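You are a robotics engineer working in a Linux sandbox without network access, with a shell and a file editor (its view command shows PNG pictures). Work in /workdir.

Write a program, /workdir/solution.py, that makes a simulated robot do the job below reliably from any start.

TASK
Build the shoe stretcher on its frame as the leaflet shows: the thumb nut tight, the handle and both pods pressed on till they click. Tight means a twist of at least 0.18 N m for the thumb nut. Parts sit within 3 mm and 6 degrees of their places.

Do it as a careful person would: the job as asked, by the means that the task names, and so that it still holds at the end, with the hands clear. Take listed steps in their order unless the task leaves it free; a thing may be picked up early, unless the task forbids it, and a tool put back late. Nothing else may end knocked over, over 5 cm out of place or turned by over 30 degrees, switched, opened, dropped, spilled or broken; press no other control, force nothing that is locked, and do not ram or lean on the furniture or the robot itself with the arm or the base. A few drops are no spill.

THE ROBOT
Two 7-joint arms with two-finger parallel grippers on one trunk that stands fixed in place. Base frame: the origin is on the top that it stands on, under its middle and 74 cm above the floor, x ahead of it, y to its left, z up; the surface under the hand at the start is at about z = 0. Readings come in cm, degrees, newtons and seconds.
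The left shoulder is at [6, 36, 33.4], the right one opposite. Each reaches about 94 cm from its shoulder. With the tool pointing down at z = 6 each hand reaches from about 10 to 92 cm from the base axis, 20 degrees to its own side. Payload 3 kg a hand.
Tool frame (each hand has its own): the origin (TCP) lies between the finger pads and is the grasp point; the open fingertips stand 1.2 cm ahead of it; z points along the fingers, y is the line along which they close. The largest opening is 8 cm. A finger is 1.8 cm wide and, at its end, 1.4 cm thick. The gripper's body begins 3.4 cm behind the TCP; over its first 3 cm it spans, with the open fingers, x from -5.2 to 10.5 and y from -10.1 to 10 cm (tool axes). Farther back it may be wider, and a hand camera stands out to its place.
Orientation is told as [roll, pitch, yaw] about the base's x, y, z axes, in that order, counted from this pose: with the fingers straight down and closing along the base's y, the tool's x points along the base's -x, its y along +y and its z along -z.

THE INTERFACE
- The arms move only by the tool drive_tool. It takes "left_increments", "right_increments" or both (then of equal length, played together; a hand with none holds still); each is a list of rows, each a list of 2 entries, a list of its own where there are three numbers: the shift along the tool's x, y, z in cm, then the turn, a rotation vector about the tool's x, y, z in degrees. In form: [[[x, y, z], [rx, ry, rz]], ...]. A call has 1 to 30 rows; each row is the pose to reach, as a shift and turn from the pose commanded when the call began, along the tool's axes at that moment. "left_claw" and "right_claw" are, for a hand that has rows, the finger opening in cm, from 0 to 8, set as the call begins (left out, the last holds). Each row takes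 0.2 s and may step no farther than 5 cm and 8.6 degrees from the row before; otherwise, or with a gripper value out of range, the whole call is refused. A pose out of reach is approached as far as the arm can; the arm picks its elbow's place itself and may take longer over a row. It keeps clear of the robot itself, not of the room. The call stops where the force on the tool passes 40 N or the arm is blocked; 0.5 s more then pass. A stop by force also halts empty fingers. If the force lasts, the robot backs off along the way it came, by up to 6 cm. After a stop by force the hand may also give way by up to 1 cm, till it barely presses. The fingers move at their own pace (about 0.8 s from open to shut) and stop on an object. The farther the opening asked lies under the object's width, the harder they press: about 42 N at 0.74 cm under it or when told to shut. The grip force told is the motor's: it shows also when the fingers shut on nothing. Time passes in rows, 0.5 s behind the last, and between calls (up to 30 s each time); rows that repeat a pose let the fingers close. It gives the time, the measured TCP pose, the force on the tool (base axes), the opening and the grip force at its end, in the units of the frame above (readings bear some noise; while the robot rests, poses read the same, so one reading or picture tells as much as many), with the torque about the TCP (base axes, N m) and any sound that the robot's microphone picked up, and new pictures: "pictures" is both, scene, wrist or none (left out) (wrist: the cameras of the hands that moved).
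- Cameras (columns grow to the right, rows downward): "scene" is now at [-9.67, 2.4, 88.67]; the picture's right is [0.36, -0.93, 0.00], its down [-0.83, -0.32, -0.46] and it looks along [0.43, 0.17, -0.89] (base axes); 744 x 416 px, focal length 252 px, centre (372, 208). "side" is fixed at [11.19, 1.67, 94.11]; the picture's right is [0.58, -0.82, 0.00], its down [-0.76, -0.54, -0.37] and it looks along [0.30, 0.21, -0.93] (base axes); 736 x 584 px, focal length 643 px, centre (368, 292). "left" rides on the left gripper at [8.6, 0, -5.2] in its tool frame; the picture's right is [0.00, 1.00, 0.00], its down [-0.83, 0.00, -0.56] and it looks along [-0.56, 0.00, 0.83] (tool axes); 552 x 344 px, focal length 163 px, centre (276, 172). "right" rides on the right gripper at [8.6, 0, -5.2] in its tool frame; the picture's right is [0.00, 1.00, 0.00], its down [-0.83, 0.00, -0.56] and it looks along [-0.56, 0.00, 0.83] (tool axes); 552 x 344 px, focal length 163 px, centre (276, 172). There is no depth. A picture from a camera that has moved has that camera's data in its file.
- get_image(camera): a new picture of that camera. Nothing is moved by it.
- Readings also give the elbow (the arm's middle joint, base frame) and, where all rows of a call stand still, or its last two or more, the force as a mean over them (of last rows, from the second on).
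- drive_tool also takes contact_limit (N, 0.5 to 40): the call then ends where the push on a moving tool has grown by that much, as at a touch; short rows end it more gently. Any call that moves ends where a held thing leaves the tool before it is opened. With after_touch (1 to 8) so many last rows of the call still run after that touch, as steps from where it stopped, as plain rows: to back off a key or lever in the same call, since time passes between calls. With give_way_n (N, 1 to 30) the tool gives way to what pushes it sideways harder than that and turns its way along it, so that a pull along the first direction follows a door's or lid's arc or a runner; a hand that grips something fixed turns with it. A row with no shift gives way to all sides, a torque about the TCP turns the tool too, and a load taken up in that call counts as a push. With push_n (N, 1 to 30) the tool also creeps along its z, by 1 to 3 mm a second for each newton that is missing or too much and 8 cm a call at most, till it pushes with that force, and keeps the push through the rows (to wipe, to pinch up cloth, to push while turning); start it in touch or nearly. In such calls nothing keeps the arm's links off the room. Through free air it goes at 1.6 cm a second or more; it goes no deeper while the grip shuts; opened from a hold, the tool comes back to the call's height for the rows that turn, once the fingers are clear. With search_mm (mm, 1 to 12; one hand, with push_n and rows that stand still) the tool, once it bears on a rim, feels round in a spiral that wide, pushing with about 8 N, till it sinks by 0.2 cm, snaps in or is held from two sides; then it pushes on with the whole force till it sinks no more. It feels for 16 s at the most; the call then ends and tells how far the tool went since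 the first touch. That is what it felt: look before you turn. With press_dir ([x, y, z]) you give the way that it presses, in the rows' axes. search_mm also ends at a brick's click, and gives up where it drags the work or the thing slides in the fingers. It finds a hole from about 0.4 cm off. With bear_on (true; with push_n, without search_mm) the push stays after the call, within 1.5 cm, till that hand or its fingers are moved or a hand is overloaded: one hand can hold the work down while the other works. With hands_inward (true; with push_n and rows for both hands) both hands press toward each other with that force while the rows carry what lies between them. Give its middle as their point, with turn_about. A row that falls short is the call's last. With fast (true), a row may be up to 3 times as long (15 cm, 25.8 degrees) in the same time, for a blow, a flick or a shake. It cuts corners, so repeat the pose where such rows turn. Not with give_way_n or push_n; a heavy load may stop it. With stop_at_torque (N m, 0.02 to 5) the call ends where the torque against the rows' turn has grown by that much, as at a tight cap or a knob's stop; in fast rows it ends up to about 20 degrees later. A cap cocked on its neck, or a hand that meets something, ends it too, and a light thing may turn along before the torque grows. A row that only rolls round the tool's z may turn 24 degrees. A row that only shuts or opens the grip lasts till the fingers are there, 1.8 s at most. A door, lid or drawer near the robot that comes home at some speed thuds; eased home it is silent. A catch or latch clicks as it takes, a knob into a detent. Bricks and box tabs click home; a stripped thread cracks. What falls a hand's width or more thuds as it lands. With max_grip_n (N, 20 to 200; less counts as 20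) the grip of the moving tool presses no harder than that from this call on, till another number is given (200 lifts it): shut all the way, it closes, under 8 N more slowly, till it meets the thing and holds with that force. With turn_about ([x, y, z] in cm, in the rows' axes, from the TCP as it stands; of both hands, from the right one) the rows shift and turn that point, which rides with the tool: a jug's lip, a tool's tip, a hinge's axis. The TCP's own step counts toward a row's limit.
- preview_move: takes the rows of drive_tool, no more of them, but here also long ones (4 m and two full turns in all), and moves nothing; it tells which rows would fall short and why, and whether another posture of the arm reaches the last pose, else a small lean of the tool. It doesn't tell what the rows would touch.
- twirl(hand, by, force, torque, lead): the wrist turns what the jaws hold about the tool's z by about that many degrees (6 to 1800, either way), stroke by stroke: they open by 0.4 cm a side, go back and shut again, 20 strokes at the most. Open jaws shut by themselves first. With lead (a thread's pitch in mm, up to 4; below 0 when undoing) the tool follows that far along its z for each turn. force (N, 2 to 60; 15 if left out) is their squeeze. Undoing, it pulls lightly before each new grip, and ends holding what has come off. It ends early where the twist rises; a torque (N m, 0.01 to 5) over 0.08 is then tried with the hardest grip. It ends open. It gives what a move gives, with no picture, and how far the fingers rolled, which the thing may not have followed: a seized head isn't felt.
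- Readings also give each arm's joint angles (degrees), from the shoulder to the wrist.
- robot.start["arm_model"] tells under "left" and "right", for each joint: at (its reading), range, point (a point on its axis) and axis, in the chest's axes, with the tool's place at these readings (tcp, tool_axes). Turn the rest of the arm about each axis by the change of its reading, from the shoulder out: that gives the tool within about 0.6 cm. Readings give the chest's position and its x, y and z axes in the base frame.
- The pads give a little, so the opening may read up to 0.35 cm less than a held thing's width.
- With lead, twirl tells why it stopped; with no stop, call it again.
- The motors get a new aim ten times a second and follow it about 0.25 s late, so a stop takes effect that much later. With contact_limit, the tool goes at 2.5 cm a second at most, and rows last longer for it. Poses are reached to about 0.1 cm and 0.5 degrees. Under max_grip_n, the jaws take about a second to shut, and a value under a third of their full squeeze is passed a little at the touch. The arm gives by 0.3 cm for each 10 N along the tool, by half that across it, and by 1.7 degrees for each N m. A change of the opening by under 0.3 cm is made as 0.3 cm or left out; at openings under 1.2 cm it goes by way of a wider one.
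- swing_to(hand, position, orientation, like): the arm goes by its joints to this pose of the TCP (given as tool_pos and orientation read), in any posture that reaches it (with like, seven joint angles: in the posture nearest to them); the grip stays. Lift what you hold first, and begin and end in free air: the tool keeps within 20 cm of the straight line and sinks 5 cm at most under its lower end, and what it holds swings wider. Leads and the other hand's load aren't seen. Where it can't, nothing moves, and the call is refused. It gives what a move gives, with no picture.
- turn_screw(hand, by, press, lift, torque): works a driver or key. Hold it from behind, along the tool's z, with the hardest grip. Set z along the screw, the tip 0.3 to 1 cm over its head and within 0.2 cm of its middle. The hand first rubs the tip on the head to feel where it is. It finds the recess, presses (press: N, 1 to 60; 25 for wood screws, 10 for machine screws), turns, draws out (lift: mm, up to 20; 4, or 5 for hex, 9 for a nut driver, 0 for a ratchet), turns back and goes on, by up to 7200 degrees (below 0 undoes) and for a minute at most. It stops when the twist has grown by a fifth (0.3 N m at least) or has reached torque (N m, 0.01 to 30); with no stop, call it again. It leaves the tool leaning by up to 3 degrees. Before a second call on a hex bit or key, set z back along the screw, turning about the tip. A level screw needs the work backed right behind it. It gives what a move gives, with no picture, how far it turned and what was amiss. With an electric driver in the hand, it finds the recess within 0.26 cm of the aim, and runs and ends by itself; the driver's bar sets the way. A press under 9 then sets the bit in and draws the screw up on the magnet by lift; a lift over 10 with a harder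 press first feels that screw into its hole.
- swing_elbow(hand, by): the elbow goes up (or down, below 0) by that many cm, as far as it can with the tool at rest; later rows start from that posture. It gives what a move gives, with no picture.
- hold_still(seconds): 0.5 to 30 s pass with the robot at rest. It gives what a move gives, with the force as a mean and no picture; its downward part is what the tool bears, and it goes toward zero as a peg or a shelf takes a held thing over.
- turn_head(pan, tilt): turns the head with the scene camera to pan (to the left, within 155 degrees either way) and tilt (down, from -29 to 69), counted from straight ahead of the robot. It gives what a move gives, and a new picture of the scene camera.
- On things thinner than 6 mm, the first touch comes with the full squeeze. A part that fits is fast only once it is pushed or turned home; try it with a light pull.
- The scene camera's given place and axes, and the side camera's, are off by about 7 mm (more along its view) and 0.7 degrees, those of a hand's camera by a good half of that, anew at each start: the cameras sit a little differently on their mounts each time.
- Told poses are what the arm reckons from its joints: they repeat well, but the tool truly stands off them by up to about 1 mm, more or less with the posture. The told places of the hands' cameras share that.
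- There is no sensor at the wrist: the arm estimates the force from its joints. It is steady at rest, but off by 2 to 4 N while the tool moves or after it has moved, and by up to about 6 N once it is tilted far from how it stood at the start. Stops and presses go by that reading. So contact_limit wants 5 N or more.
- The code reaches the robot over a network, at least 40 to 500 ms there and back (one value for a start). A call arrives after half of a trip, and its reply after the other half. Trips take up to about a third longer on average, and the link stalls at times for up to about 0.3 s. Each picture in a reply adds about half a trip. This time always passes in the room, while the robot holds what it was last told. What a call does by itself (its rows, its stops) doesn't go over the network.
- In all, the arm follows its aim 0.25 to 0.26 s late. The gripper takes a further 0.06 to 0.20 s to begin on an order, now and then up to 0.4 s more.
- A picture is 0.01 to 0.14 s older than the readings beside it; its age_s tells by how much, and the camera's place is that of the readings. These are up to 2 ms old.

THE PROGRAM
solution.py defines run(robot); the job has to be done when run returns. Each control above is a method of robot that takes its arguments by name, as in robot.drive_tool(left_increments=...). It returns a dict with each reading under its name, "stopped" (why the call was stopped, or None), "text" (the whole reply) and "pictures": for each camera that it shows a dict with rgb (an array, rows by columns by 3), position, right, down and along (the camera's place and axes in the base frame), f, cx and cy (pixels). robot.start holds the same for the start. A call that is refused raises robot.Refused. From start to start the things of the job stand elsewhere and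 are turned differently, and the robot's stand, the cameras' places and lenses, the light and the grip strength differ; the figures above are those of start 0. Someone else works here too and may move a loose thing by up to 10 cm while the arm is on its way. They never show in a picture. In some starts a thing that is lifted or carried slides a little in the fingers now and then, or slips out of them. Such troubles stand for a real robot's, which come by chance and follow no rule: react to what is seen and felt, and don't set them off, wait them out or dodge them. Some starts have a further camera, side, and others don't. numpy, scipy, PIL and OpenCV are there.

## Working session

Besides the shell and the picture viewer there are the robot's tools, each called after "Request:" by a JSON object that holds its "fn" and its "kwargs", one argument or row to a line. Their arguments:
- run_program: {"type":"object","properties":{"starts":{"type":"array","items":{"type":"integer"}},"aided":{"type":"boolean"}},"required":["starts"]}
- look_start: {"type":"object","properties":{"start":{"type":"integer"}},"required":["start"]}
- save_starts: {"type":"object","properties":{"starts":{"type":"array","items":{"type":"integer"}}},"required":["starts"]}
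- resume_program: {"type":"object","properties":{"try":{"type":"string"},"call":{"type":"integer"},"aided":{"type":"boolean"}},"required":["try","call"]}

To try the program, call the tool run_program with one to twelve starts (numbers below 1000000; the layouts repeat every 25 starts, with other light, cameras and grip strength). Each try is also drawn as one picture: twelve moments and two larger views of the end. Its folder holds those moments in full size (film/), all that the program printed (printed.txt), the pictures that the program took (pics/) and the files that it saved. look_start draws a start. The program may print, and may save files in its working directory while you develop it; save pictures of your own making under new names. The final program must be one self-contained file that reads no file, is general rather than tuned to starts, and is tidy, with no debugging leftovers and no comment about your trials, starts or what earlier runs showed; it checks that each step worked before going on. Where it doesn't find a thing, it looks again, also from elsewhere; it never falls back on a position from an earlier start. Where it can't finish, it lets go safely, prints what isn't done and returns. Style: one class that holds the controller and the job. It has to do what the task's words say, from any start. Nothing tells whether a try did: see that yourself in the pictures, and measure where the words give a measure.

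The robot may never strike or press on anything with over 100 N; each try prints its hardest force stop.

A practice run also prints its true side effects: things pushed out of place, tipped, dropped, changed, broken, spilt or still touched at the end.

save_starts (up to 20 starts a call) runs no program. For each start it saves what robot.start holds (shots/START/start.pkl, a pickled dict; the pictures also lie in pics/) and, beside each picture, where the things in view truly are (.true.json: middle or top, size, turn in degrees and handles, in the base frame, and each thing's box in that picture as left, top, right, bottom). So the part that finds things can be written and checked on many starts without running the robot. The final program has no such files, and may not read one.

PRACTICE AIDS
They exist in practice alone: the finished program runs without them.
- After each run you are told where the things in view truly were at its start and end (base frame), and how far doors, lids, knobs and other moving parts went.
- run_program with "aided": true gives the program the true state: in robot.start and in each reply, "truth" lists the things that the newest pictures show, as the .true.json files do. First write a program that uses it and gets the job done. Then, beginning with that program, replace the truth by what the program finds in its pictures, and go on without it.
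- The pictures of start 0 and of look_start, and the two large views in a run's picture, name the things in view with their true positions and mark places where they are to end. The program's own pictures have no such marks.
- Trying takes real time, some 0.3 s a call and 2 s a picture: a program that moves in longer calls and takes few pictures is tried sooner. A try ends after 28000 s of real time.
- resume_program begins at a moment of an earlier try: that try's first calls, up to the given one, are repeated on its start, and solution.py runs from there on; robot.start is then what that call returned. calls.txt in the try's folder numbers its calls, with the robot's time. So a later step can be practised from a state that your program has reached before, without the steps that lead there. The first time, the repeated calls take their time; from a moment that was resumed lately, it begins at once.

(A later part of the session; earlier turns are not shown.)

```bash
cd /workdir; cat src/e_parts.py src/g_see.py
```

```text
# ---------------------------------------------------------------- how the parts are held and where they go

def grips(point, width, slack, yaw=0, leans=(0,), rolls=(0,), cost=0, firm=True, proud=0):
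    """Tool poses in a part's axes, with the camera on either side; a leaning tool keeps its lowest corner as high.

    Only a firm grip serves for mounting. With the part on its seat, the fingers may reach by proud into the assembly.
    """
    found = []
    for lean, roll, flip in product(leans, rolls, (np.eye(4), FLIP)):
        lift = 0.9 * np.sin(np.radians(abs(lean))) - 1.2 * (1 - np.cos(np.radians(lean)))
        tool = pose(np.add(point, (0, 0, lift)), yaw=yaw) @ pose(roll=roll) @ pose(pitch=lean) @ DOWN @ flip
        found.append(Record(tool=tool, holds=inv(tool), width=width, opening=min(width + slack, 8), firm=firm, proud=proud,
                            cost=cost + abs(lean) / 12 + abs(roll) / 8))
    return found


def spins(step, ends=(0,)):
    return [pose(roll=roll, yaw=yaw) for roll in range(0, 360, step) for yaw in ends]


def part(seat, lead, gate, entry, press, grips, stances, alike=UPRIGHT, way=(0, 0, -1), drop=0, lax=0.9):
    """Seat and way are in the frame's axes; the rest is in the part's own.

    lead: the point that meets a pin or a hole first, at gate before the seat; it has to go in by entry.
    press: the point to press on. drop: how far over its seat it is let go. lax: the angle that it may be off.
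    """
    return Record(seat=seat, lead=np.array(lead, float), gate=gate, entry=entry, press=np.array(press, float), grips=grips,
                  stances=np.array(stances), alike=np.array(alike), way=np.array(way, float), drop=drop, lax=lax)


GATE_GAP = 0.35
RUN_UP = 0.6
LEANS = (0, -15, 15, -30, 30, -45, 45)
HALVES = ("left half", "right half")
CLICKING = ("handle", *SOCKETS)


def half_part(side):
    """Only deep grips hold a toe half. They leave no room for a finger at the seat, so it slides down the last of the way."""
    holds = []
    for x, y, z, width, cost in ((1.2, 1.95, 2, 3.55, 0), (2.8, 1.8, 1.7, 3.35, 1), (-3.6, 1.5, 2.3, 3, 0)):
        holds += grips((x, side * y, z), width, 2, leans=LEANS[:3], cost=cost, firm=x > 0, proud=0.1)
        holds += grips((x, side * y, z), width, 2, leans=LEANS[3:], cost=cost + 1, firm=False)
    return part(pose((6.36, side * 0.42, 1.4)), (-4.44, side * 1.18, 0), 4.9, 0.6, (-6.1, side * 1.3, 4.4), holds, UPRIGHT, drop=2.9)


def pod_part(name, side):
    holds = grips((-1.15, 0, 0.55), 1.5, 1.3, leans=(-12, -16), cost=-1, proud=0.5)
    holds += grips((-0.3, 0, 0.58), 1.5, 1.1, leans=LEANS, firm=False)
    for yaw in (30, 60, 90, 120, 150):
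        holds += grips((-0.15, 0, 0.58), 2, 1.1, yaw, LEANS, cost=3, firm=False)
    seat = pose(np.add((6.36, side * 0.42, 1.67), SOCKETS[name]), pitch=90)
    return part(seat, (1.16, 0, 0), 0.9, 0.5, (-1.14, 0, 0), holds, [pose((0, 0, 0.8))], spins(10), lax=4)


NUT_ON_TABLE = pose((0, 0, 0.7), pitch=90)
NUT_GRIPS = (grips((0, 0, 1.5), 2.4, 1.2) + grips((0, 0, 1.4), 2.4, 1, leans=LEANS, cost=0.5, firm=False)
             + grips((0, 0, 1.85), 2.4, 1, leans=(0, -10, 10, -20, 20, -30, 30), cost=2, firm=False))
SPINDLE_GRIPS = (grips((0.6, 0, 0.62), 0.7, 1.8, proud=3) + grips((4.3, 0, 0.95), 1.5, 1.4, leans=LEANS, cost=1)
                 + [grip for x in (0.3, -2.6, -4.3, -7.5) for grip in grips((x, 0, 0.62), 0.7, 1.6, leans=LEANS, cost=1 - x / 2)])

HEEL_GRIPS = (grips((1.2, 0, 3.2), 5.3, 2.2, leans=LEANS[:5]) + grips((1.2, 0, 4.2), 5.1, 2.2, leans=LEANS[:5], cost=1)
              + grips((0.3, 0, 4.2), 5.1, 2.2, 90, LEANS[:5], cost=1, firm=False))
YOKE_GRIPS = (grips((-1.2, 0, 0.8), 4.5, 1.5, leans=LEANS[:3], proud=0.3) + grips((0, 0, 0.85), 3.8, 0.9, 90, cost=1, proud=0.4)
              + grips((-1.2, 0, 0.45), 4.5, 1.2, leans=LEANS[:3], rolls=(-10, 10), firm=False)
              + grips((-1.2, 0, 1.11), 4.5, 1.2, cost=4) + grips((0, 0, 1.11), 3.8, 1.2, 90, cost=4))
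WHEEL_GRIPS = grips((0, 0, 0.5), 3.6, 1.6, leans=LEANS[:3])
HANDLE_GRIPS = (grips((-0.6, 0, 0.82), 2.3, 1.4, leans=LEANS) + grips((-1.85, 0, 0.3), 2.3, 1.4, leans=LEANS, cost=0.5)
                + grips((0, 0, 0.82), 4.6, 1.2, 90, LEANS, firm=False))

PARTS = {
    "left half": half_part(1),
    "right half": half_part(-1),
    "spindle": part(pose((-6.53, 0, 3.8)), (4.26, 0, 0), 1.8, 1.1, (1, 0, 0), SPINDLE_GRIPS,
                    [pose((0, 0, 2.65)), pose((0, 0, 0.75), pitch=-2.4)], spins(15), lax=0.6),
    "heel": part(pose((-7.33, 0, 1.4)), (0.05, 0, 0), 4.2, 0.6, (0.05, 0, 4.4), HEEL_GRIPS, UPRIGHT),
    "yoke": part(pose((3.06, 0, 5.95)), (0, 0, -0.15), 1.1, 0.55, (-0.6, 0, 0.15), YOKE_GRIPS,
                 [pose((0, 0, 1.75)), pose((0, 0, 0.15))], lax=1.5),
    "nut": part(pose((4.12, 0, 6.8), pitch=90), (0.7, 0, 0), 0.8, 0.2, (-0.7, 0, 0),
                [Record(**{**vars(grip), "tool": inv(NUT_ON_TABLE) @ grip.tool, "holds": grip.holds @ NUT_ON_TABLE}) for grip in NUT_GRIPS],
                [NUT_ON_TABLE], spins(15), lax=1.5),
    "wheel": part(pose((-12.38, 0, 3.8)), (0, 0, 0), 3.2, 0.7, (-0.7, 0, 1.3), WHEEL_GRIPS,
                  [pose((0, 0, 3.4)), pose((0, 0, 1.92))], spins(15, (0, 180)), (1, 0, 0), lax=1.5),
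    "handle": part(pose((-15.8, 0, 3.8)), (2.33, 0, 0), 1.4, 0.7, (-2.31, 0, 0), HANDLE_GRIPS,
                   [pose((0, 0, 2.58)), pose((0, 0, 1.23))], spins(10), (1, 0, 0), lax=1.5),
    "white pod": pod_part("white pod", 1),
    "blue pod": pod_part("blue pod", -1),
}
ORDER = list(PARTS)


def fallen(name, turns, *pinches):
    """How a part may lie after a fall (roll and pitch), and how to pinch it then (a point, an axis and the width there).

    A part that can't be set right in one go is first turned into the first of these poses.
    """
    poses = [pose(roll=roll, pitch=pitch) for roll, pitch in turns]
    return Record(poses=[raised(T, -carry(T, SHAPES[name].hull)[:, 2].min()) for T in poses], pinches=pinches)


FALLEN = {
    **{name: fallen(name, [(0, -90), (90 * side, 0), (-128 * side, 7)], ((1.5, 1.85 * side, 1.3), 1, 3.6),
                    ((0.8, 1.7 * side, 1.65), 2, 3.3), ((2.8, 1.6 * side, 1.4), 2, 2.8)) for name, side in zip(HALVES, (1, -1))},
    "spindle": fallen("spindle", [], ((0.6, 0, 0), 1, 0.7)),
    "heel": fallen("heel", [(0, 90), (95, -4), (-95, -4), (180, 0)], ((1, 0, 2.2), 1, 5.3), ((0.2, 0, 2.2), 0, 5.3), ((0.5, 0, 2.2), 2, 4.4)),
    "yoke": fallen("yoke", [], ((-1.2, 0, 0), 1, 4.5), ((0, 0, 0), 0, 3.8)),
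    "nut": fallen("nut", [(0, 0), (0, 46), (0, -90)], ((-0.2, 0, 0), 1, 2.4)),
    "wheel": fallen("wheel", [(0, 90)], ((0, 0, 0), 1, 3.7)),
    "handle": fallen("handle", [(0, 90)], ((0, 0, 0), 1, 2.3)),
    **{name: fallen(name, [(0, -48), (0, -80)], ((-0.3, 0, 0), 1, 1.5)) for name in SOCKETS},
}

# ---------------------------------------------------------------- telling where the parts are

FOUND = 1.7
STILL_THERE = 1.3


def covers_of(world, name, point):
    """The triangles of the other things near a point."""
    return np.concatenate([NOTHING] + [carry(T, SHAPES[other].triangles) for other, T in world.items() if other != name
                                       and norm(carry(T, SHAPES[other].centre) - point) < SHAPES[other].radius + 14])


def best_views(views, point, count=4):
    ranked = sorted(views, key=lambda view: -worth(view, point))[:count]
    return [view for view in ranked if worth(view, point) > 0] or ranked[:1]


def merit(shape, T, views, covers):
    """How well the pictures show a thing at a pose: over FOUND where it is there, 3 at the very most."""
    return support(shape, T, views, covers) + np.sum(likeness(shape, T[None], views))


def stance_near(name, T):
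    """The way of standing or lying that is like T, or None."""
    for stance, turned in product(PARTS[name].stances, T @ PARTS[name].alike):
        up = turned[:3, :3] @ stance[2, :3]
        if up[2] > np.cos(np.radians(11)) and abs(turned[2, 3] - stance[2, 3]) < 0.4:
            return at_height(levelled(turned, up, UP), stance[2, 3])
    return None


def sighting(name, candidates, views, world):
    """The best fit from candidate poses, and its merit. The winner is also tried turned round, as it may look alike.

    A nut with its hub up fits as well as one with its hub hidden, but not the other way round, so that fit gets a bonus.
    """
    shape = SHAPES[name]

    def fitted(T):
        centre = carry(T, shape.centre)
        near, covers = best_views(views, centre), covers_of(world, name, centre)
        standing = stance_near(name, T) if name in PARTS else T
        spread = (1, 1, 0.5, 15, 15, 20) if standing is None else (1, 1, 0.03, 0.5, 0.5, 20)
        T = refine(shape, T if standing is None else standing, near, covers, spread, (0.5, 0.3, 0.2, 0.15))
        return merit(shape, T, near, covers) + 0.15 * (name == "nut" and T[2, 0] > 0.5), T

    best = max(map(fitted, candidates), key=lambda fit: fit[0])
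    centre = carry(best[1], shape.centre)
    turns = [pose(centre, yaw=yaw) @ pose(-centre) @ best[1] for yaw in LOOKALIKE_TURNS.get(name, ())]
    if name == "nut":
        turns.append(best[1] @ pose((-0.44, 0, 0), yaw=180))
    return max([best, *map(fitted, turns)], key=lambda fit: fit[0])


LOOKALIKE_TURNS = {"frame": (180,), "heel": (90, 180, 270), "yoke": (60, 120, 180, 240, 300), "handle": (180,),
                   "white pod": range(60, 360, 60), "blue pod": range(60, 360, 60)}


def stance_groups(name, seen_before, loose):
    """The ways that a thing may stand, in groups that are each searched for. A loose search also looks on top of things."""
    if name not in PARTS:
        return [UPRIGHT]
    groups = [PARTS[name].stances]
    if seen_before or loose or SHAPES[name].radius < 2.2:
        groups += [[T] for T in FALLEN[name].poses]
    return [np.array([raised(T, z) for T in group for z in ((0, 0, 1.5, 3, 4.5) if loose else (0,))]) for group in groups]


def still_there(name, world, view, margin, rng):
    """The pose of a part in a close picture; None if it doesn't show where it was, or shows better by a margin elsewhere."""
    T = world[name]
    score, seen = sighting(name, [T], [view], world)
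    centre = carry(T, SHAPES[name].centre)
    rival, elsewhere = sighting(name, guesses(SHAPES[name], T[None], [view], (centre - 7, centre + 7), 0, rng), [view], world)
    if rival > score + margin:
        return elsewhere if norm(carry(elsewhere, SHAPES[name].centre) - centre) < 0.4 and rival > FOUND else None
    return seen if score > STILL_THERE else None


def nearest_seat(name, T, frame):
    """The seat of a part; a round part keeps the spin that it has at T."""
    seats = frame @ PARTS[name].seat @ PARTS[name].alike
    seat = min(seats, key=lambda seat: apart(seat, T)[1])
    return seat if len(seats) == 1 else shifted(levelled(T, T[:3, 0], seat[:3, 0]), seat[:3, 3] - T[:3, 3])


def way_of(name, world):
    return world["frame"][:3, :3] @ PARTS[name].way


def lag(name, T, seat, way):
    """How far the leading point of a part at T still is from its seat."""
    return (carry(seat, PARTS[name].lead) - carry(T, PARTS[name].lead)) @ way


def engaged(name, world):
    """Whether a part is on its pins or in its hole, however far."""
    item, T, way = PARTS[name], world[name], way_of(name, world)
    seat = nearest_seat(name, T, world["frame"])
    miss = carry(seat, item.lead) - carry(T, item.lead)
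    return -0.5 < miss @ way < item.gate and norm(np.cross(miss, way)) < 0.4 and apart(T, seat)[1] < 15


def assembly_seen(world, mounted, view):
    """The pose of the frame in one picture, told by the frame and all that is mounted on it, if enough of them shows."""
    things = [(SHAPES[name], world[name], covers_of(world, name, carry(world[name], SHAPES[name].centre)))
              for name in ("frame", *mounted)]
    found = joined([match(shape, T, view, covers, 0.25) for shape, T, covers in things])
    trust = np.clip((found.length * found.sure).sum() / 120, 0.1, 1)
    return correction(things, [view], trust * np.repeat([0.1, 0.2], 3), (0.25, 0.15, 0.15), view.tool) @ world["frame"]


def best_fit(name, starts, view, world, spread, pivot):
    """The support and the pose of the best fit of a part to one picture. The first of the starts is the likeliest."""
    shape, covers = SHAPES[name], covers_of(world, name, starts[0][:3, 3])
    fits = [refine(shape, start, [view], covers, spread, (0.4, 0.3, 0.2, 0.15, 0.15), pivot) for start in starts]
    scores = [support(shape, fit, [view], covers) - 0.05 * bool(k) for k, fit in enumerate(fits)]
    return max(scores), fits[np.argmax(scores)]


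def held_seen(name, T, world, view):
    """The support and the pose of a held part that may have slid or tipped since it was at T."""
    changes = [pose((0, 0, slide)) for slide in (0, 0.4, -0.4, 0.8)]
    changes += [pose(pitch=7 * side) for side in (-1, 1) if SHAPES[name].radius > 2.2]
    changes += [pose((0.3 * side, 0, 0)) for side in (-1, 1) if name in HALVES]
    starts = [view.tool @ change @ inv(view.tool) @ T for change in changes]
    return best_fit(name, starts, view, world, (0.08, 0.05, 0.2, 1.5, 4, 1.5), view.tool)


def seated_seen(name, seat, world, view):
    """The support and the pose of a part that should be on its seat, or on the way there."""
    way = way_of(name, world)
    starts = [shifted(seat, -way * gap) for gap in np.arange(0, PARTS[name].gate + 0.2, 0.45)]
    lead = pose(carry(seat, PARTS[name].lead))
    return best_fit(name, starts, view, world, np.r_[0.05 + 0.25 * np.abs(way), 1.5, 1.5, 1.5], lead)
```

```bash
cd /workdir; cat src/a_math.py src/c_arm.py src/d_vision.py
```

```text
"""Builds the shoe stretcher on its frame with two arms and their hand cameras.

Lengths are in cm, angles in degrees. A pose is a 4 x 4 matrix. Every part is a small mesh; it is
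found and measured by matching the edges of that mesh with the pictures.
"""
from collections import Counter
from contextlib import suppress
from itertools import islice, product
from types import SimpleNamespace as Record

import cv2
import numpy as np
from numpy.linalg import inv, norm
from scipy.spatial.transform import Rotation


# ---------------------------------------------------------------- poses

def unit(v):
    return v / (norm(v, axis=-1, keepdims=True) + 1e-12)


def pose(shift=(0, 0, 0), roll=0, pitch=0, yaw=0):
    T = np.eye(4)
    T[:3, :3] = Rotation.from_euler("xyz", [roll, pitch, yaw], degrees=True).as_matrix()
    T[:3, 3] = shift
    return T


def nudge(step):
    """The pose of a shift and a rotation vector."""
    T = np.eye(4)
    T[:3, :3] = Rotation.from_rotvec(step[3:], degrees=True).as_matrix()
    T[:3, 3] = step[:3]
    return T


def step_of(T):
    return np.r_[T[:3, 3], Rotation.from_matrix(T[:3, :3]).as_rotvec(degrees=True)]


def apart(A, B):
    """Distance and angle between two poses."""
    step = step_of(inv(A) @ B)
    return norm(step[:3]), norm(step[3:])


def carry(T, points):
    """Points moved by a pose, or by each of a row of poses."""
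    shift = T[:3, 3] if T.ndim == 2 else T[:, None, :3, 3]
    return np.asarray(points, float) @ T[..., :3, :3].swapaxes(-1, -2) + shift


def shifted(T, shift):
    T = T.copy()
    T[:3, 3] += shift
    return T


def raised(T, height):
    return shifted(T, (0, 0, height))


def at_height(T, z):
    return raised(T, z - T[2, 3])


def heading(T):
    return np.degrees(np.arctan2(T[1, 0], T[0, 0]))


def levelled(T, before, after):
    """T turned by the least angle that takes one direction of the base frame to another."""
    axis = np.cross(before, after)
    turned = nudge(np.r_[0, 0, 0, unit(axis) * np.degrees(np.arctan2(norm(axis), before @ after))]) @ T
    turned[:3, 3] = T[:3, 3]
    return turned


def line(A, B, cm, degrees):
    """Poses from A (left out) to B in even steps no longer than those given."""
    step = step_of(inv(A) @ B)
    count = int(np.ceil(max(norm(step[:3]) / cm, norm(step[3:]) / degrees, 1e-3)))
    return [A @ nudge(step * (i + 1) / count) for i in range(count)]


UP = np.array([0, 0, 1.0])
UPRIGHT = np.eye(4)[None]
DOWN = np.diag([-1.0, 1, -1, 1])
FLIP = np.diag([-1.0, -1, 1, 1])


def tool_pose(position, roll=0, pitch=0, yaw=0):
    return pose(position, roll, pitch, yaw) @ DOWN


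# ---------------------------------------------------------------- arm kinematics

COLUMN_RADII = np.array([9.6, 9.6, 6.7, 5.3, 8.1, 8.3, 9.6, 9.6, 8, 14])
LIMB_RADII = np.array([6.5, 6, 5.5, 4, 2.9, 4.9, 7.2, 5, 5, 4.5, 4.2, 4.2, 1.8, 3, 3])


def arm_of(start, hand):
    """An arm's joints in the base frame, and the mount of its camera."""
    model, chest = start["arm_model"][hand], start["chest position"]
    tool = pose(np.add(model["tcp"], chest))
    tool[:3, :3] = Rotation.from_matrix(np.transpose(model["tool_axes"])).as_matrix()
    axis, point = unit(np.array(model["axis"], float)), np.add(model["point"], chest)
    cross = np.cross(np.eye(3), axis[:, None])
    low, high = np.transpose(model["range"])
    mount = inv(tool_pose(start[f"{hand}_tool_pos"], *start[f"{hand}_orientation"])) @ camera_pose(start["pictures"][hand])
    return Record(hand=hand, at=np.array(model["at"]), low=low, high=high, axis=axis, cross=cross, square=cross @ cross,
                  point=point, base=point[0, :2], side=-np.sign(axis[0, 2]), tool=tool, mount=mount, mishaps=Counter())


def forward(arm, joints):
    """Tool poses, joint points and joint axes for rows of joint angles."""
    angle = np.radians(joints - arm.at)[..., None, None]
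    turns = np.eye(3) + np.sin(angle) * arm.cross + (1 - np.cos(angle)) * arm.square
    R, t = np.tile(np.eye(3), (len(joints), 1, 1)), np.zeros((len(joints), 3))
    points, axes = [], []
    for i in range(7):
        points.append(R @ arm.point[i] + t)
        axes.append(R @ arm.axis[i])
        R = R @ turns[:, i]
        t = points[-1] - R @ arm.point[i]
    tool = np.tile(np.eye(4), (len(joints), 1, 1))
    tool[:, :3, :3], tool[:, :3, 3] = R @ arm.tool[:3, :3], R @ arm.tool[:3, 3] + t
    return tool, np.stack(points, 1), np.stack(axes, 1)


def inverse(arm, goal, joints, rounds):
    """Moves rows of joint angles by least steps toward a tool pose; tells which of them got there."""
    low, high = arm.low + 1.5, arm.high - 1.5
    for remaining in range(rounds, -1, -1):
        tool, points, axes = forward(arm, joints)
        turn = Rotation.from_matrix(goal[:3, :3] @ tool[:, :3, :3].transpose(0, 2, 1)).as_rotvec()
        error = np.c_[goal[:3, 3] - tool[:, :3, 3], 20 * turn]
        there = norm(error, axis=1) < 0.15
        if there.all() or not remaining:
            return joints, there
        J = np.concatenate([np.cross(axes, tool[:, None, :3, 3] - points), 20 * axes], 2)
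        J = J * np.where((joints <= low) | (joints >= high), 0.2, 1)[..., None]
        move = np.degrees(J @ np.linalg.solve(J.transpose(0, 2, 1) @ J + np.eye(6), error[..., None]))[..., 0]
        move *= np.minimum(1, 30 / (np.abs(move).max(1, keepdims=True) + 1e-9))
        joints = np.clip(joints + move, low, high)


def arm_balls(arm, joints):
    """Centres of the balls that fill both arms' columns (COLUMN_RADII) and this arm from the elbow on (LIMB_RADII)."""
    tool, point, axis = forward(arm, joints)
    shoulder, wrist = point[:, 1], point[:, 5]
    column = [shoulder - (0, 0, h) for h in (27, 21, 15, 9)] + [shoulder + s * axis[:, 1] for s in (-6, 6)]
    column += [shoulder * (1, -1, 1) - (0, 0, h) for h in (27, 21, 15, 0)]
    limb = [point[:, 3]] + [wrist + back * arm.side * axis[:, 4] - aside * axis[:, 5]
                            for back, aside in ((28, 0), (22, 0), (15, 5), (8, 6.6), (0, 7), (0, 0))]
    hand = [(0, 0, -24), (0, 0, -19), (0, 0, -14), (0, -7, -6.5), (0, 7, -6.5), (8, 0, -6), (0, -3.5, -1), (0, 3.5, -1)]
    return np.stack(column, 1), np.concatenate([np.stack(limb, 1), carry(tool, hand)], 1)


def postures(arm, tool):
    """Different sets of joint angles that reach a tool pose."""
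    x, y, _ = tool[:3, 3] - arm.point[0]
    bearing = arm.side * np.degrees(np.arctan2(y, x))
    wrists = ((0, 60), (-70, 25), (70, 25))
    seeds = [(swing - bearing, 15, -swing, 130, *wrist, roll) for swing, wrist, roll in product(range(-70, 71, 35), wrists, (-160, -45, 70))]
    joints, there = inverse(arm, tool, np.clip(seeds, arm.low, arm.high), 14)
    return joints[there & ((np.abs(joints[:, 4]) < 100) | (joints[:, 5] > 15))]


# ---------------------------------------------------------------- pictures

PALM_ROW = 286
NOTHING = np.zeros((0, 3, 3))

# Ranges of brightness, warmth (red against blue) and purple (both against green), as logarithms against the table top.
PAINTS = {
    "wood": [(-2, 2), (0.07, 0.42), (-0.12, 0.08)],
    "steel": [(-0.9, 2), (-0.6, -0.17), (0, 0.25)],
    "white": [(-0.35, 2), (-0.5, -0.12), (0, 0.2)],
    "black": [(-3, -0.05), (-0.7, -0.2), (0.02, 0.28)],
    "brass": [(-2, 2), (0.2, 1.5), (-1, -0.14)],
    "blue": [(-2, 2), (-2, -0.62), (0.1, 0.6)],
    "red": [(-3, 1), (0.1, 2), (0.4, 2)],
}


def camera_pose(picture):
    T = pose(picture["position"])
    T[:3, :3] = Rotation.from_matrix(np.transpose([picture[k] for k in ("right", "down", "along")])).as_matrix()
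    return T


def project(view, points):
    local = (points - view.camera[:3, 3]) @ view.camera[:3, :3]
    return view.centre + view.f * local[..., :2] / np.maximum(local[..., 2:], 1)


def sample(image, pixels, method=cv2.INTER_LINEAR):
    """Values at any array of pixels; zero outside of the picture."""
    flat = pixels.reshape(-1, 2).astype(np.float32)
    rows = np.resize(flat, (len(flat) // 256 + 1, 256, 2))
    values = cv2.remap(image, rows, None, method).reshape(-1, *image.shape[2:])
    return values[:len(flat)].reshape(pixels.shape[:-1] + image.shape[2:])


def fingers(opening):
    """The two fingers as solids in the tool frame."""
    levels = ((1.15, 0.9, 0, 1.6), (-0.6, 0.95, 0, 1.7), (-2.4, 1.1, 0.7, 2.9), (-3.4, 1.1, 0.7, 2.9))
    return [np.array([box(-x, x, side * (opening / 2 + inner), side * (opening / 2 + outer), z, z)[0]
                      for z, x, inner, outer in levels]) for side in (-1, 1)]


def tints(image):
    red, green, blue = cv2.split(np.log(cv2.GaussianBlur(image, (0, 0), 0.8) + 12))
    light = (red + green + blue) / 3
    tint = cv2.merge([light, red - blue + 0.12 * light, red + blue - 2 * green])
    middle = tint[:215:4, 60:-60:4].reshape(-1, 3)
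    low, high = np.percentile(middle[:, 1], [40, 80])
    return tint - np.median(middle[(middle[:, 1] >= low) & (middle[:, 1] <= high)], 0)


def ridges(tint):
    """For each pixel, how clearly an edge runs near it, as a vector of the doubled angle of its normal."""
    dx, dy = (cv2.Sobel(tint, -1, *order, scale=1 / 8) * np.float32([1, 1.5, 1.5]) for order in ((1, 0), (0, 1)))
    doubled = np.dstack([(dx * dx - dy * dy).sum(2), (2 * dx * dy).sum(2)])
    return cv2.GaussianBlur(doubled / (norm(doubled, axis=2, keepdims=True) + 0.04 ** 2), (0, 0), 1.3)


def paint_map(view, paint):
    """For each pixel, how well it fits a paint and whether it is free. Washed-out pixels tell nothing about the pale paints."""
    if paint not in view.paints:
        low, high = np.float32(PAINTS[paint]).T
        inside = np.minimum(view.tint - low, high - view.tint) / np.float32([0.5, 0.1, 0.08])
        fits = np.clip(inside + 0.5, 0, 1).prod(2)
        if paint not in ("black", "blue", "red"):
            fits = np.maximum(fits, np.clip((view.image.max(2) - 238) / 25, 0, 0.5))
        view.paints[paint] = np.dstack([fits * view.free, view.free])
    return view.paints[paint]


def make_view(picture, tool, opening, mount):
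    image = picture["rgb"].astype(np.float32)
    solids = [carry(tool, rings) for rings in fingers(opening)]
    view = Record(image=image, tint=tints(image), paints={}, tool=tool, camera=tool @ mount, f=picture["f"],
                  centre=np.array([picture["cx"], picture["cy"]]) - 0.5,
                  fingers=np.concatenate([faces(rings)[0] for rings in solids]))
    free = np.zeros(image.shape[:2], np.uint8)
    free[:PALM_ROW] = 1
    for rings in solids:
        cv2.fillConvexPoly(free, cv2.convexHull(project(view, rings.reshape(-1, 3)).astype(np.int32)), 0)
    view.free = cv2.erode(free, np.ones((5, 5), np.uint8)).astype(np.float32)
    view.ridges = np.dstack([ridges(view.tint) * view.free[..., None], view.free])
    return view


def worth(view, points):
    """How much a picture tells about points: nothing where they are covered or far off."""
    distance = norm(points - view.camera[:3, 3], axis=-1)
    return sample(view.free, project(view, points)) * np.clip((58 - distance) / 40, 0, 1) ** 2


# ---------------------------------------------------------------- measuring a pose

def drawn(edges, eye):
    """Which edge samples show as an outline or a crease, from one eye or from rows of them (the thing's axes)."""
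    eye = np.float32(np.insert(eye, 3, 1, axis=-1) / norm(eye - edges.point.mean(0), axis=-1, keepdims=True))
    left, right = eye @ edges.left, eye @ edges.right
    return (left * right < 0) | (np.minimum(left, right) > edges.least)


def hidden(eye, points, triangles, slack):
    """Which points lie more than slack behind a triangle."""
    corners = (triangles - eye).astype(np.float32)
    normal = np.cross(corners[:, 1] - corners[:, 0], corners[:, 2] - corners[:, 0])
    depth = (normal * corners[:, 0]).sum(1)
    corners, normal, depth = corners[depth < 0], normal[depth < 0], depth[depth < 0]
    ray = points - eye
    ray = (ray * (1 - slack / norm(ray, axis=1))[:, None]).astype(np.float32)
    hit = ray @ normal.T < depth
    for i in range(3):
        hit &= ray @ np.cross(corners[:, i], corners[:, i - 2]).T < 0
    return hit.any(1)


def edge_near(view, pixels, normal, reach):
    """How far along the normals the likeliest edges lie, each within its reach, and their contrast."""
    steps = np.arange(-reach.max(initial=2) - 1, reach.max(initial=2) + 1.01, 0.5)
    beside = normal[:, ::-1] * (1, -1) * np.array([-0.8, 0, 0.8])[:, None, None]
    profile = sample(view.image, (pixels + beside)[:, :, None] + steps[:, None] * normal[:, None], cv2.INTER_CUBIC).mean(0)
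    change = profile[:, 2:] - profile[:, :-2]
    slope = np.sqrt((change ** 2).mean(2) + 4 * change.var(2))
    peak = (slope[:, 1:-1] >= slope[:, :-2]) & (slope[:, 1:-1] > slope[:, 2:])
    peak &= np.abs(steps[2:-2]) <= reach[:, None]
    merit = peak * np.sqrt(slope[:, 1:-1]) * np.exp(-0.5 * (steps[2:-2] / (0.8 * reach[:, None])) ** 2)
    best, rows = merit.argmax(1), np.arange(len(pixels))
    before, top, after = (slope[rows, best + k] for k in range(3))
    offset = steps[best + 2] + 0.5 * np.clip(0.5 * (before - after) / (before - 2 * top + after - 1e-9), -0.5, 0.5)
    return offset, peak.any(1) * top / (profile.mean((1, 2)) + 25)


def match(shape, T, view, covers, reach):
    """Pairs a thing's edges with those of a picture; reach is in cm at the thing."""
    edges, eye = shape.fine, view.camera[:3, 3]
    index = np.flatnonzero(drawn(edges, carry(inv(T), eye)))
    points = carry(T, edges.point[index])
    pixels = project(view, points)
    depth = (points - eye) @ view.camera[:3, 2]
    tangent = (project(view, points + 0.05 * edges.tangent[index] @ T[:3, :3].T) - pixels) / 0.05
    length = norm(tangent, axis=1) * edges.length[index]
    keep = (pixels > 5).all(1) & (pixels < (view.image.shape[1] - 6, PALM_ROW)).all(1) & (depth > 2) & (length > 0.3)
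    keep[keep] = ~hidden(eye, points[keep], carry(T, shape.triangles), np.where(edges.is_rim[index[keep]], 1.3, 0.25))
    corners = project(view, covers)
    covers = covers[(corners.max(1) > pixels.min(0, initial=999)).all(1) & (corners.min(1) < pixels.max(0, initial=0)).all(1)]
    keep[keep] = ~hidden(eye, points[keep], np.concatenate([view.fingers, covers]), 0.15)
    points, pixels, depth, normal = points[keep], pixels[keep], depth[keep], unit(tangent[keep])[:, ::-1] * (1, -1)
    span = np.round(np.clip(reach * view.f / np.maximum(depth, 5), 2, 16))
    offset, contrast = edge_near(view, pixels, normal, span)
    slope = np.c_[view.f * normal, -(normal * (pixels - view.centre)).sum(1)] / depth[:, None]
    return Record(points=points, pixels=pixels, slope=slope @ view.camera[:3, :3].T, offset=offset,
                  length=np.minimum(length[keep], 4) / 4, sure=np.minimum(contrast / 0.09, 1) ** 2,
                  tolerance=span / 4)


def joined(matches):
    return Record(**{key: np.concatenate([vars(m)[key] for m in matches]) for key in vars(matches[0])})


def rates(found, frame):
    """Pixels that matched edges move for each cm and degree of a step in the given frame."""
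    slope = found.slope @ frame[:3, :3]
    return np.c_[slope, np.radians(np.cross(carry(inv(frame), found.points), slope))]


def best_step(J, found, pull, spread):
    """Robust least squares with a prior that lies at pull."""
    step = np.zeros(len(spread))
    for power in (1, 1, 1, 2, 2, 2):
        weight = found.length * found.sure / (1 + ((found.offset - J @ step) / found.tolerance) ** 2) ** power
        step = np.linalg.solve((J.T * weight) @ J + np.diag(spread ** -2.0), (J.T * weight) @ found.offset + pull / spread ** 2)
    return step


def correction(things, views, spread, reaches, pivot):
    """The motion that fits things (shape, pose, covers) to the pictures. Spread: its likely size in the axes of the pivot."""
    total = np.eye(4)
    for reach in reaches:
        motion = pivot @ total @ inv(pivot)
        found = joined([match(shape, motion @ T, view, covers, reach) for (shape, T, covers), view in product(things, views)])
        total = nudge(best_step(rates(found, pivot), found, -step_of(total), np.array(spread, float))) @ total
    return pivot @ total @ inv(pivot)


def refine(shape, T, views, covers, spread, reaches, pivot=None):
    pivot = pose(carry(T, shape.centre)) if pivot is None else pivot
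    return correction([(shape, T, covers)], views, spread, reaches, pivot) @ T


def support(shape, T, views, covers):
    """The share of a thing's edges that the pictures bear out."""
    found = joined([match(shape, T, view, covers, 0.3) for view in views])
    return (found.length * found.sure * np.exp(-found.offset ** 2 / 2)).sum() / (found.length.sum() + 1)


def adjust(frame, views, mount, told, reaches):
    """Fits the frame's pose and the camera's mount together; also tells how well they fit."""
    level = at_height(pose(frame[:3, 3], yaw=heading(frame)), 0)
    for reach in (*reaches, None):
        for view in views:
            view.camera = view.tool @ mount
        if reach is None:
            return support(SHAPES["frame"], frame, views, NOTHING), frame, mount
        matches = [match(SHAPES["frame"], frame, view, NOTHING, reach) for view in views]
        found = joined(matches)
        J = np.c_[rates(found, frame), -np.concatenate([rates(m, view.camera) for m, view in zip(matches, views)])]
        step = best_step(J, found, np.r_[step_of(inv(frame) @ level), step_of(inv(mount) @ told)],
                         np.array([3, 3, 0.02, 0.1, 0.1, 10, 0.4, 0.4, 0.6, 0.4, 0.4, 0.4]))
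        frame, mount = frame @ nudge(step[:6]), mount @ nudge(step[6:])


def calibrate(frame, views, told):
    """The fit, the frame's pose and the camera's true mount, from pictures of the frame from several sides."""
    near = sorted(views, key=lambda view: norm(view.tool[:3, 3] - frame[:3, 3]))[:3]
    fits = [adjust(frame @ pose((u, v, 0)), near, told, told, (0.8, 0.6, 0.4, 0.3, 0.2))
            for u, v in product((-0.55, 0, 0.55), repeat=2)]
    _, frame, mount = max(fits, key=lambda fit: fit[0])
    return adjust(frame, views, mount, told, (0.4, 0.3, 0.2, 0.2, 0.15, 0.15))


# ---------------------------------------------------------------- finding a thing

def likeness(shape, poses, views):
    """How well the three best pictures of each of many poses show a thing there: shares for its edges and its paint."""
    edges = shape.coarse
    weights = np.array([worth(view, poses[:, :3, :3] @ shape.centre + poses[:, :3, 3]) for view in views])
    weights *= weights >= np.sort(weights, 0)[-3:][0]
    sums = np.zeros((2 + 2 * len(shape.coats), len(poses)))
    for view, weight in zip(views, weights):
        rows = np.flatnonzero(weight)
        seen = (inv(view.camera) @ poses[rows])[:, :3].astype(np.float32)
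        eye = -np.einsum("nji,nj->ni", seen[..., :3], seen[..., 3])

        def pixels(points, shown):
            points = np.c_[points, np.ones(len(points))].astype(np.float32)
            x, y, z = ((seen[:, axis] @ points.T).ravel()[shown] for axis in range(3))
            return np.stack([x, y], 1) * (view.f / np.maximum(z, 1))[:, None] + np.float32(view.centre)

        def add(slot, shown, count, values):
            sums[slot, rows] += weight[rows] * np.bincount(shown // count, values, len(rows))

        shown, count = np.flatnonzero(drawn(edges, eye)), len(edges.point)
        at = pixels(edges.point, shown)
        x, y = (pixels(edges.point + edges.tangent * edges.length[:, None] / 10, shown) - at).T
        length = np.hypot(x, y) + 1e-6
        across, diagonal, free = sample(view.ridges, at).T
        add(0, shown, count, ((y * y - x * x) * across - 2 * x * y * diagonal) / length)
        add(1, shown, count, length * free)
        for k, (paint, (points, normals)) in enumerate(shape.coats.items(), 1):
            shown = np.flatnonzero(unit(eye - shape.centre) @ normals.T > 0.3)
            for slot, values in enumerate(sample(paint_map(view, paint), pixels(points, shown)).T):
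                add(2 * k + slot, shown, len(points), values)
    shares = sums[::2] / (sums[1::2] + 0.1 * sums[1::2].max(1, keepdims=True) + 1e-6)
    return shares[0], shares[1:].mean(0)


def turned_about(poses, point, turns, shifts):
    """Rows of poses, each turned about a point of the thing and shifted, both in the base frame's axes."""
    moved = poses.copy()
    moved[:, :3, :3] = Rotation.from_rotvec(turns, degrees=True).as_matrix() @ poses[:, :3, :3]
    moved[:, :3, 3] += (poses[:, :3, :3] - moved[:, :3, :3]) @ point + shifts
    return moved


def leaders(poses, merit, count, cell):
    """The best poses, no two of them alike."""
    order = np.argsort(-merit)
    keys = np.round(np.c_[poses[:, :3, 3] / cell, 1.5 * poses[:, :3, 0]][order])
    return order[np.sort(np.unique(keys, axis=0, return_index=True)[1])[:count]]


def guesses(shape, stances, views, area, loose, rng):
    """Likely poses of a thing that stands in an area (two corners) as in one of the stances, give or take loose."""
    paint, (points, _) = list(shape.coats.items())[-1]
    core, around = points.mean(0), (int(6 * np.ptp(points, axis=0).max()) | 1,) * 2
    spots = np.mgrid[area[0][0]:area[1][0]:0.4, area[0][1]:area[1][1]:0.4].transpose(1, 2, 0)
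    heights = np.round(stances[:, 2, :3] @ core + stances[:, 2, 3], 1)
    poses = []
    for height in np.unique(heights):
        places = np.insert(spots, 2, height, axis=2)
        weights = [worth(view, places) for view in views]
        heat = sum(w * sample(paint_map(view, paint), project(view, places))[..., 0] for w, view in zip(weights, views))
        heat /= sum(weights) + 0.05
        heat = np.maximum(heat - cv2.blur(heat, around), 0.02).ravel() ** 3
        count = int(3000 * np.mean(heights == height) * (1 + loose)) + 1
        chosen = rng.choice(stances[heights == height], count)
        shifts = rng.choice(places.reshape(-1, 3), count, p=heat / heat.sum()) - chosen[:, :3, :3] @ core - chosen[:, :3, 3]
        poses.append(turned_about(chosen, core, np.outer(rng.uniform(-180, 180, count), (0, 0, 1)), shifts * (1, 1, 0)))
    poses = np.concatenate(poses)
    for scale in (1, 0.7, 0.5, 0.35, 0.25):
        best = leaders(poses, sum(likeness(shape, poses, views)), int(90 * scale ** 2 * (1 + loose)), 1.5)
        kept = np.repeat(poses[best], int(12 / scale), 0)
        noise = scale * rng.normal(size=(len(kept), 6)) * rng.uniform(0, 1.3, (len(kept), 1))
        turns = noise[:, 3:] * (loose, loose, 1) * np.minimum(90 / shape.radius, 40)
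        poses = turned_about(kept, core, turns, noise[:, :3] * (1, 1, loose) * (0.4 + 0.06 * shape.radius))
    return poses[leaders(poses, sum(likeness(shape, poses, views)), 4, 1.5)]
```

```bash
cd /workdir; cat dev/tail.py; cat dev/lg.sh dev/ms.sh; cat dev/lib.py; ls runs/031_start67 | head -30
```

```text
# ======================= development tail (never in the final file)
import pickle as _pk, time as _tm, traceback as _tb, builtins as _bi
np.set_printoptions(precision=2, suppress=True, linewidth=220)
_TN = {'left toe half':'left half','right toe half':'right half','heel block':'heel','cone spindle':'spindle','knurled wheel':'wheel','yoke plate':'yoke','thumb nut':'nut','stretcher handle':'handle','white bunion pod':'white pod','blue bunion pod':'blue pod','stretcher frame':'frame','spindle rest':'rest','fittings board':'board'}
_D = Record(n=0, clock=0, truth={}, f=None, looks=[], me=None, texts=[])
def _log(*a):
    if _D.f is None: _D.f = open('log.txt', 'w')
    _bi.print('%3d %5.0f' % (_D.n, _D.clock), *a, file=_D.f, flush=True)
def print(*a):
    _log('!!', *a); _bi.print(_D.n, *a)
def _ori(T): return ','.join('%d' % round(x) for x in Rotation.from_matrix((T @ DOWN)[:3, :3]).as_euler('xyz', degrees=True))
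def _tr(name):
    t = _D.truth.get(name)
    return '' if not t else 'TRUE@%d %s' % (t[0], ' '.join(str(v) for k, v in t[1].items() if k in ('centre', 'yaw', 'tilt')))
class _Robot:
    def __init__(s, r): s.r = r; s.start = r.start; s.Refused = r.Refused
    def __getattr__(s, k):
        def f(**kw):
            _D.n += 1
            try: l = getattr(s.r, k)(**kw)
            except s.Refused as e: _log(k, 'REFUSED', str(e)[:200]); raise
            T = l.get('truth') or []
            for t in (T['things'] if isinstance(T, dict) else T):
                if t['name'] in _TN: _D.truth[_TN[t['name']]] = (_D.n, t)
            if 'left_tool_pos' in l:
                _D.clock = l['clock']
                extra = {a: str(v)[:150] for a, v in l.items() if not (a.startswith(('left_', 'right_', 'chest', 'head', 'stopped in')) or a in ('text', 'pictures', 'truth', 'clock', 'stopped', 'stops so far') or 'joints allow' in a)}
                h = kw.get('hand') or ('right' if 'right_increments' in kw else 'left')
                o = {a: (len(v) if 'incr' in a else np.round(v, 1).tolist() if not isinstance(v, str) else v) for a, v in kw.items() if a not in ('hand', 'position', 'orientation', 'like')}
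                _log('  .', h[0].upper(), k[:5], ' '.join('%s=%s' % (a.replace(h + '_', '')[:4], v) for a, v in o.items()), '>', l[h + '_tool_pos'], l[h + '_orientation'], 'F', l[h + '_ft_force'], 'o', l[h + '_opening'], 'q', ' '.join('%d' % x for x in l[h + '_joint angles']), 'STOP ' + l['stopped'][:90] if l['stopped'] else '', extra or '')
                _D.texts.append((_D.n, l['text']))
            return l
        return f
def _wrap(name, after):
    own = hasattr(Fitter, name)
    old = getattr(Fitter, name) if own else globals()[name]
    def new(*a, **k):
        t = _tm.process_time(); r = old(*a, **k); after(r, _tm.process_time() - t, *a, **k); return r
    setattr(Fitter, name, new) if own else globals().__setitem__(name, new)
def _mv(r, t, chain, name, *a): _log('PLAN', name, r and '%s c%.1f take %s %s put %s %s w%.1f n%d' % (r.arm.hand + ' ' + r.kind, r.cost, r.take[:3, 3], _ori(r.take), r.put[:3, 3], _ori(r.put), r.grip.opening, len(r.path)), '%.1fs' % t)
_wrap('next_move', _mv); _wrap('early_move', _mv)
_wrap('sighting', lambda r, t, name, c, v, w: _log('SEE', name, '%.2f' % r[0], carry(r[1], SHAPES[name].centre), 'hd %.0f up %s' % (heading(r[1]), r[1][2, :3]), len(v), _tr(name)))
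_wrap('look', lambda r, t, me: _D.looks.append(dict(n=_D.n, tool=r.tool, opening=me.opening, mount=me.arm.mount, hand=me.arm.hand, world=dict(me.world), held=me.held and dict(vars(me.held)), truth={k: v[1] for k, v in _D.truth.items() if v[0] == _D.n})))
def _meas(r, t, me):
    T, seat = r; n = me.held.name; way = way_of(n, me.world); L = PARTS[n].lead; miss = carry(seat, L) - carry(T, L)
    fr = carry(seat, L) - carry(nearest_seat(n, T, me.world['frame']), L)
    _log('MEAS', n, 's%.2f' % me.held.support, 'slid', step_of(me.held.pose @ me.held.grip.tool).round(2), 'miss', miss, step_of(seat @ inv(T))[3:].round(1), 'fr', fr, 'c', carry(T, SHAPES[n].centre), _tr(n))
_wrap('measure', _meas)
_wrap('seated_seen', lambda r, t, name, seat, w, v: _log('SEAT', name, 's%.2f' % r[0], 'off', carry(r[1], PARTS[name].lead) - carry(seat, PARTS[name].lead), step_of(r[1] @ inv(seat))[3:].round(1), _tr(name)))
_run = run
def run(robot):
    try: (_main if '_main' in globals() else _run)(_Robot(robot))
    except Exception: _log(_tb.format_exc()); _bi.print(_tb.format_exc()[-120:])
    finally:
        _log('END cpu %.0f' % _tm.process_time()); _pk.dump(_D.looks, open('looks.pkl', 'wb')); _pk.dump(_D.texts, open('texts.pkl', 'wb'))
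#!/bin/bash
# lg.sh run from to : log lines in a call range
awk -v a=$2 -v b=$3 '$1>=a && $1<=b' /workdir/runs/$1/log.txt | grep -v "get_i" | sed -e 's/ drive incr=/ /; s/stopped in row/r/; s/the commanded pose is now.*//; s/, /,/g; s/  */ /g' | cut -c1-${4:-215}
#!/bin/bash
# ms.sh run from to [width]: measurements and contacts only
/workdir/dev/lg.sh $1 $2 $3 300 | sed -e 's/ q [-0-9 ]*//; s/STOP r \([0-9]*\) ([a-z ]*):/STOP\1/; s/the force on the tool changed by as much as was asked.*//; s/TRUE@[0-9]*/T/; s/\[ /[/g; s/ \]/]/g; s/\b0\././g' | awk '/MEAS|SEAT|SEE|PLAN|cont|push|heard|twirl|STOP|claw=.0? |!!/' | cut -c1-${4:-165}
import sys,pickle,glob,time,json
import numpy as np,cv2
sys.path.insert(0,'/workdir/dev')
for _f in sorted(glob.glob('/workdir/src/[a-y]_*.py')):
    exec(compile(open(_f).read(),_f,'exec'),globals())
np.set_printoptions(precision=2,suppress=True,linewidth=200)
TN={'left toe half':'left half','right toe half':'right half','heel block':'heel','cone spindle':'spindle','knurled wheel':'wheel','yoke plate':'yoke','thumb nut':'nut','stretcher handle':'handle','white bunion pod':'white pod','blue bunion pod':'blue pod','stretcher frame':'frame'}
def true_pose(n,t):
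    c,y=t['centre'],t['yaw']
    if n=='frame': return pose((c[0],c[1],0),yaw=y)
    if 'half' in n: return pose(c,yaw=y)@pose((0,-1.9 if n[0]=='l' else 1.9,-2.2))
    if n=='heel': return pose(c,yaw=y)@pose((-.07,0,-2.2))
    if n=='yoke': return pose(c,yaw=y)
    if n=='nut': return pose(c,pitch=90)
    return pose(c,yaw=y+180)
def truths(V):
    out={}
    for p,d,T in V:
        for t in (T['things'] if isinstance(T,dict) else T):
            if t['name'] in TN: out[TN[t['name']]]=true_pose(TN[t['name']],t)
    return out
def grid(ims,n):
    h=max(i.shape[0] for i in ims); w=max(i.shape[1] for i in ims)
    ims=[cv2.copyMakeBorder(i,0,h-i.shape[0],0,w-i.shape[1],cv2.BORDER_CONSTANT) for i in ims]
    while len(ims)%n: ims.append(ims[0]*0)
    return np.vstack([np.hstack(ims[i:i+n]) for i in range(0,len(ims),n)])
def load_survey(f):
    V,start,scene=pickle.load(open(f,'rb'))
    tools=[tool_pose(d['left_tool_pos'],*d['left_orientation']) for p,d,t in V]
    mount=inv(tools[0])@camera_pose(V[0][0])
    return [make_view(p,T,d['left_opening'],mount) for (p,d,t),T in zip(V,tools)],mount,truths(V)
def crop(view,items,size=220,covers=None,pad=8):
    ms=[match(SHAPES[n],T,view,NOTHING if covers is None else covers,.3) for n,T in items]; uv=ms[0].pixels
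    if len(uv)<3: return np.zeros((size,size,3),np.uint8)
    lo=np.maximum(uv.min(0).astype(int)-pad,0); hi=uv.max(0).astype(int)+pad
    im=view.image[lo[1]:hi[1],lo[0]:hi[0],::-1]; k=size/max(im.shape[:2]); im=cv2.resize(np.clip(im*max(1,110/im.mean()),0,255).astype(np.uint8),None,fx=k,fy=k,interpolation=cv2.INTER_CUBIC)
    for m in ms:
        for p,w,o in zip(m.pixels,m.sure,m.offset): cv2.circle(im,tuple(np.round(((p-lo+.5)*k-.5)*8).astype(int)),7,(0,255,0) if w>.4 and abs(o)<1 else (255,0,255),-1,cv2.LINE_AA,3)
    return np.ascontiguousarray(im[::-1,::-1])
def load_run(d):
    """All looks of a run: records with picture, tool, opening, mount, world, held, truth."""
    L=pickle.load(open(d+'/looks.pkl','rb')); fs=[f for f in sorted(glob.glob(d+'/pics/*_left.png')+glob.glob(d+'/pics/*_right.png'),key=lambda f:int(f.split('/')[-1].split('_')[0])) if int(f.split('/')[-1].split('_')[0])]
    out=[]
    for l,f in zip(L,fs):
        p=json.load(open(f[:-3]+'json')); p['rgb']=cv2.imread(f)[...,::-1]; out.append(Record(pic=p,file=f,**l))
    return out
def view_of(l,mount=None): return make_view(l.pic,l.tool,l.opening,l.mount if mount is None else mount)
def surveys():
    for f in sorted(glob.glob('/workdir/runs/019*/survey.pkl')):
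        v,m,t=load_survey(f); yield f.split('/')[3],v,m,t
    for d in sorted(glob.glob('/workdir/runs/020*')):
        L=load_run(d)[:10]; t={}
        for l in L: t.update({n:true_pose(n,x) for n,x in l.truth.items() if n in TN.values()})
        yield d.split('/')[3],[view_of(l) for l in L],L[0].mount,t
calls.txt
film
film.png
log.txt
looks.pkl
pics
printed.txt
solution.py
texts.pkl
```

```bash
cd /workdir; for s in 67 59; do echo == $s; cat runs/031_start$s/printed.txt | cut -c1-200 | head -40; wc -l runs/031_start$s/log.txt; done
```

```text
== 67
65 Trying again: the white pod was not found.
87 Trying again: the white pod was not found.
109 Trying again: the white pod was not found.
131 Trying again: the white pod was not found.
231 Trying again: the spindle was not found.
253 Trying again: the spindle was not found.
359 Trying again: the heel would not go home.
371 Trying again: the heel did not come between the fingers.
407 Trying again: the nut lies otherwise than it seemed to.
479 Trying again: the handle does not show on its seat.
506 Trying again: the handle would not go home.
525 Trying again: the handle slipped out of the fingers.
533 Trying again: the handle lies otherwise than it seemed to.
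565 Trying again: the handle does not show on its seat.
597 Trying again: the handle would not go home.
610 Trying again: the handle lies otherwise than it seemed to.
616 Trying again: the handle does not show on its seat.
644 Trying again: the handle would not go home.
658 Trying again: the handle lies otherwise than it seemed to.
702 Trying again: the handle does not show on its seat.
710 Trying again: the handle does not show on its seat.
710 Stopped: the handle could not be mounted.
711 Not done: handle, white pod, blue pod.
737 runs/031_start67/log.txt
== 59
62 Trying again: the heel was not found.
84 Trying again: the heel was not found.
106 Trying again: the heel was not found.
128 Trying again: the heel was not found.
222 Trying again: there is no way to take the heel.
253 Trying again: there is no way to take the heel.
284 Trying again: there is no way to take the heel.
293 Trying again: there is no way to take the heel.
329 Trying again: there is no way to take the heel.
360 Trying again: there is no way to take the heel.
391 Trying again: there is no way to take the heel.
400 Trying again: there is no way to take the heel.
610 Trying again: the white pod would not go home.
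635 Trying again: the white pod would not go home.
660 Trying again: the white pod would not go home.
686 Trying again: the white pod would not go home.
702 Trying again: the white pod does not show on its seat.
727 Trying again: the white pod would not go home.
752 Trying again: the white pod would not go home.
778 Trying again: the white pod would not go home.
803 Trying again: the white pod would not go home.
828 Trying again: the white pod would not go home.
853 Trying again: the white pod would not go home.
879 Trying again: the white pod would not go home.
879 Stopped: the white pod could not be mounted.
880 Not done: white pod, blue pod.
864 runs/031_start59/log.txt
```

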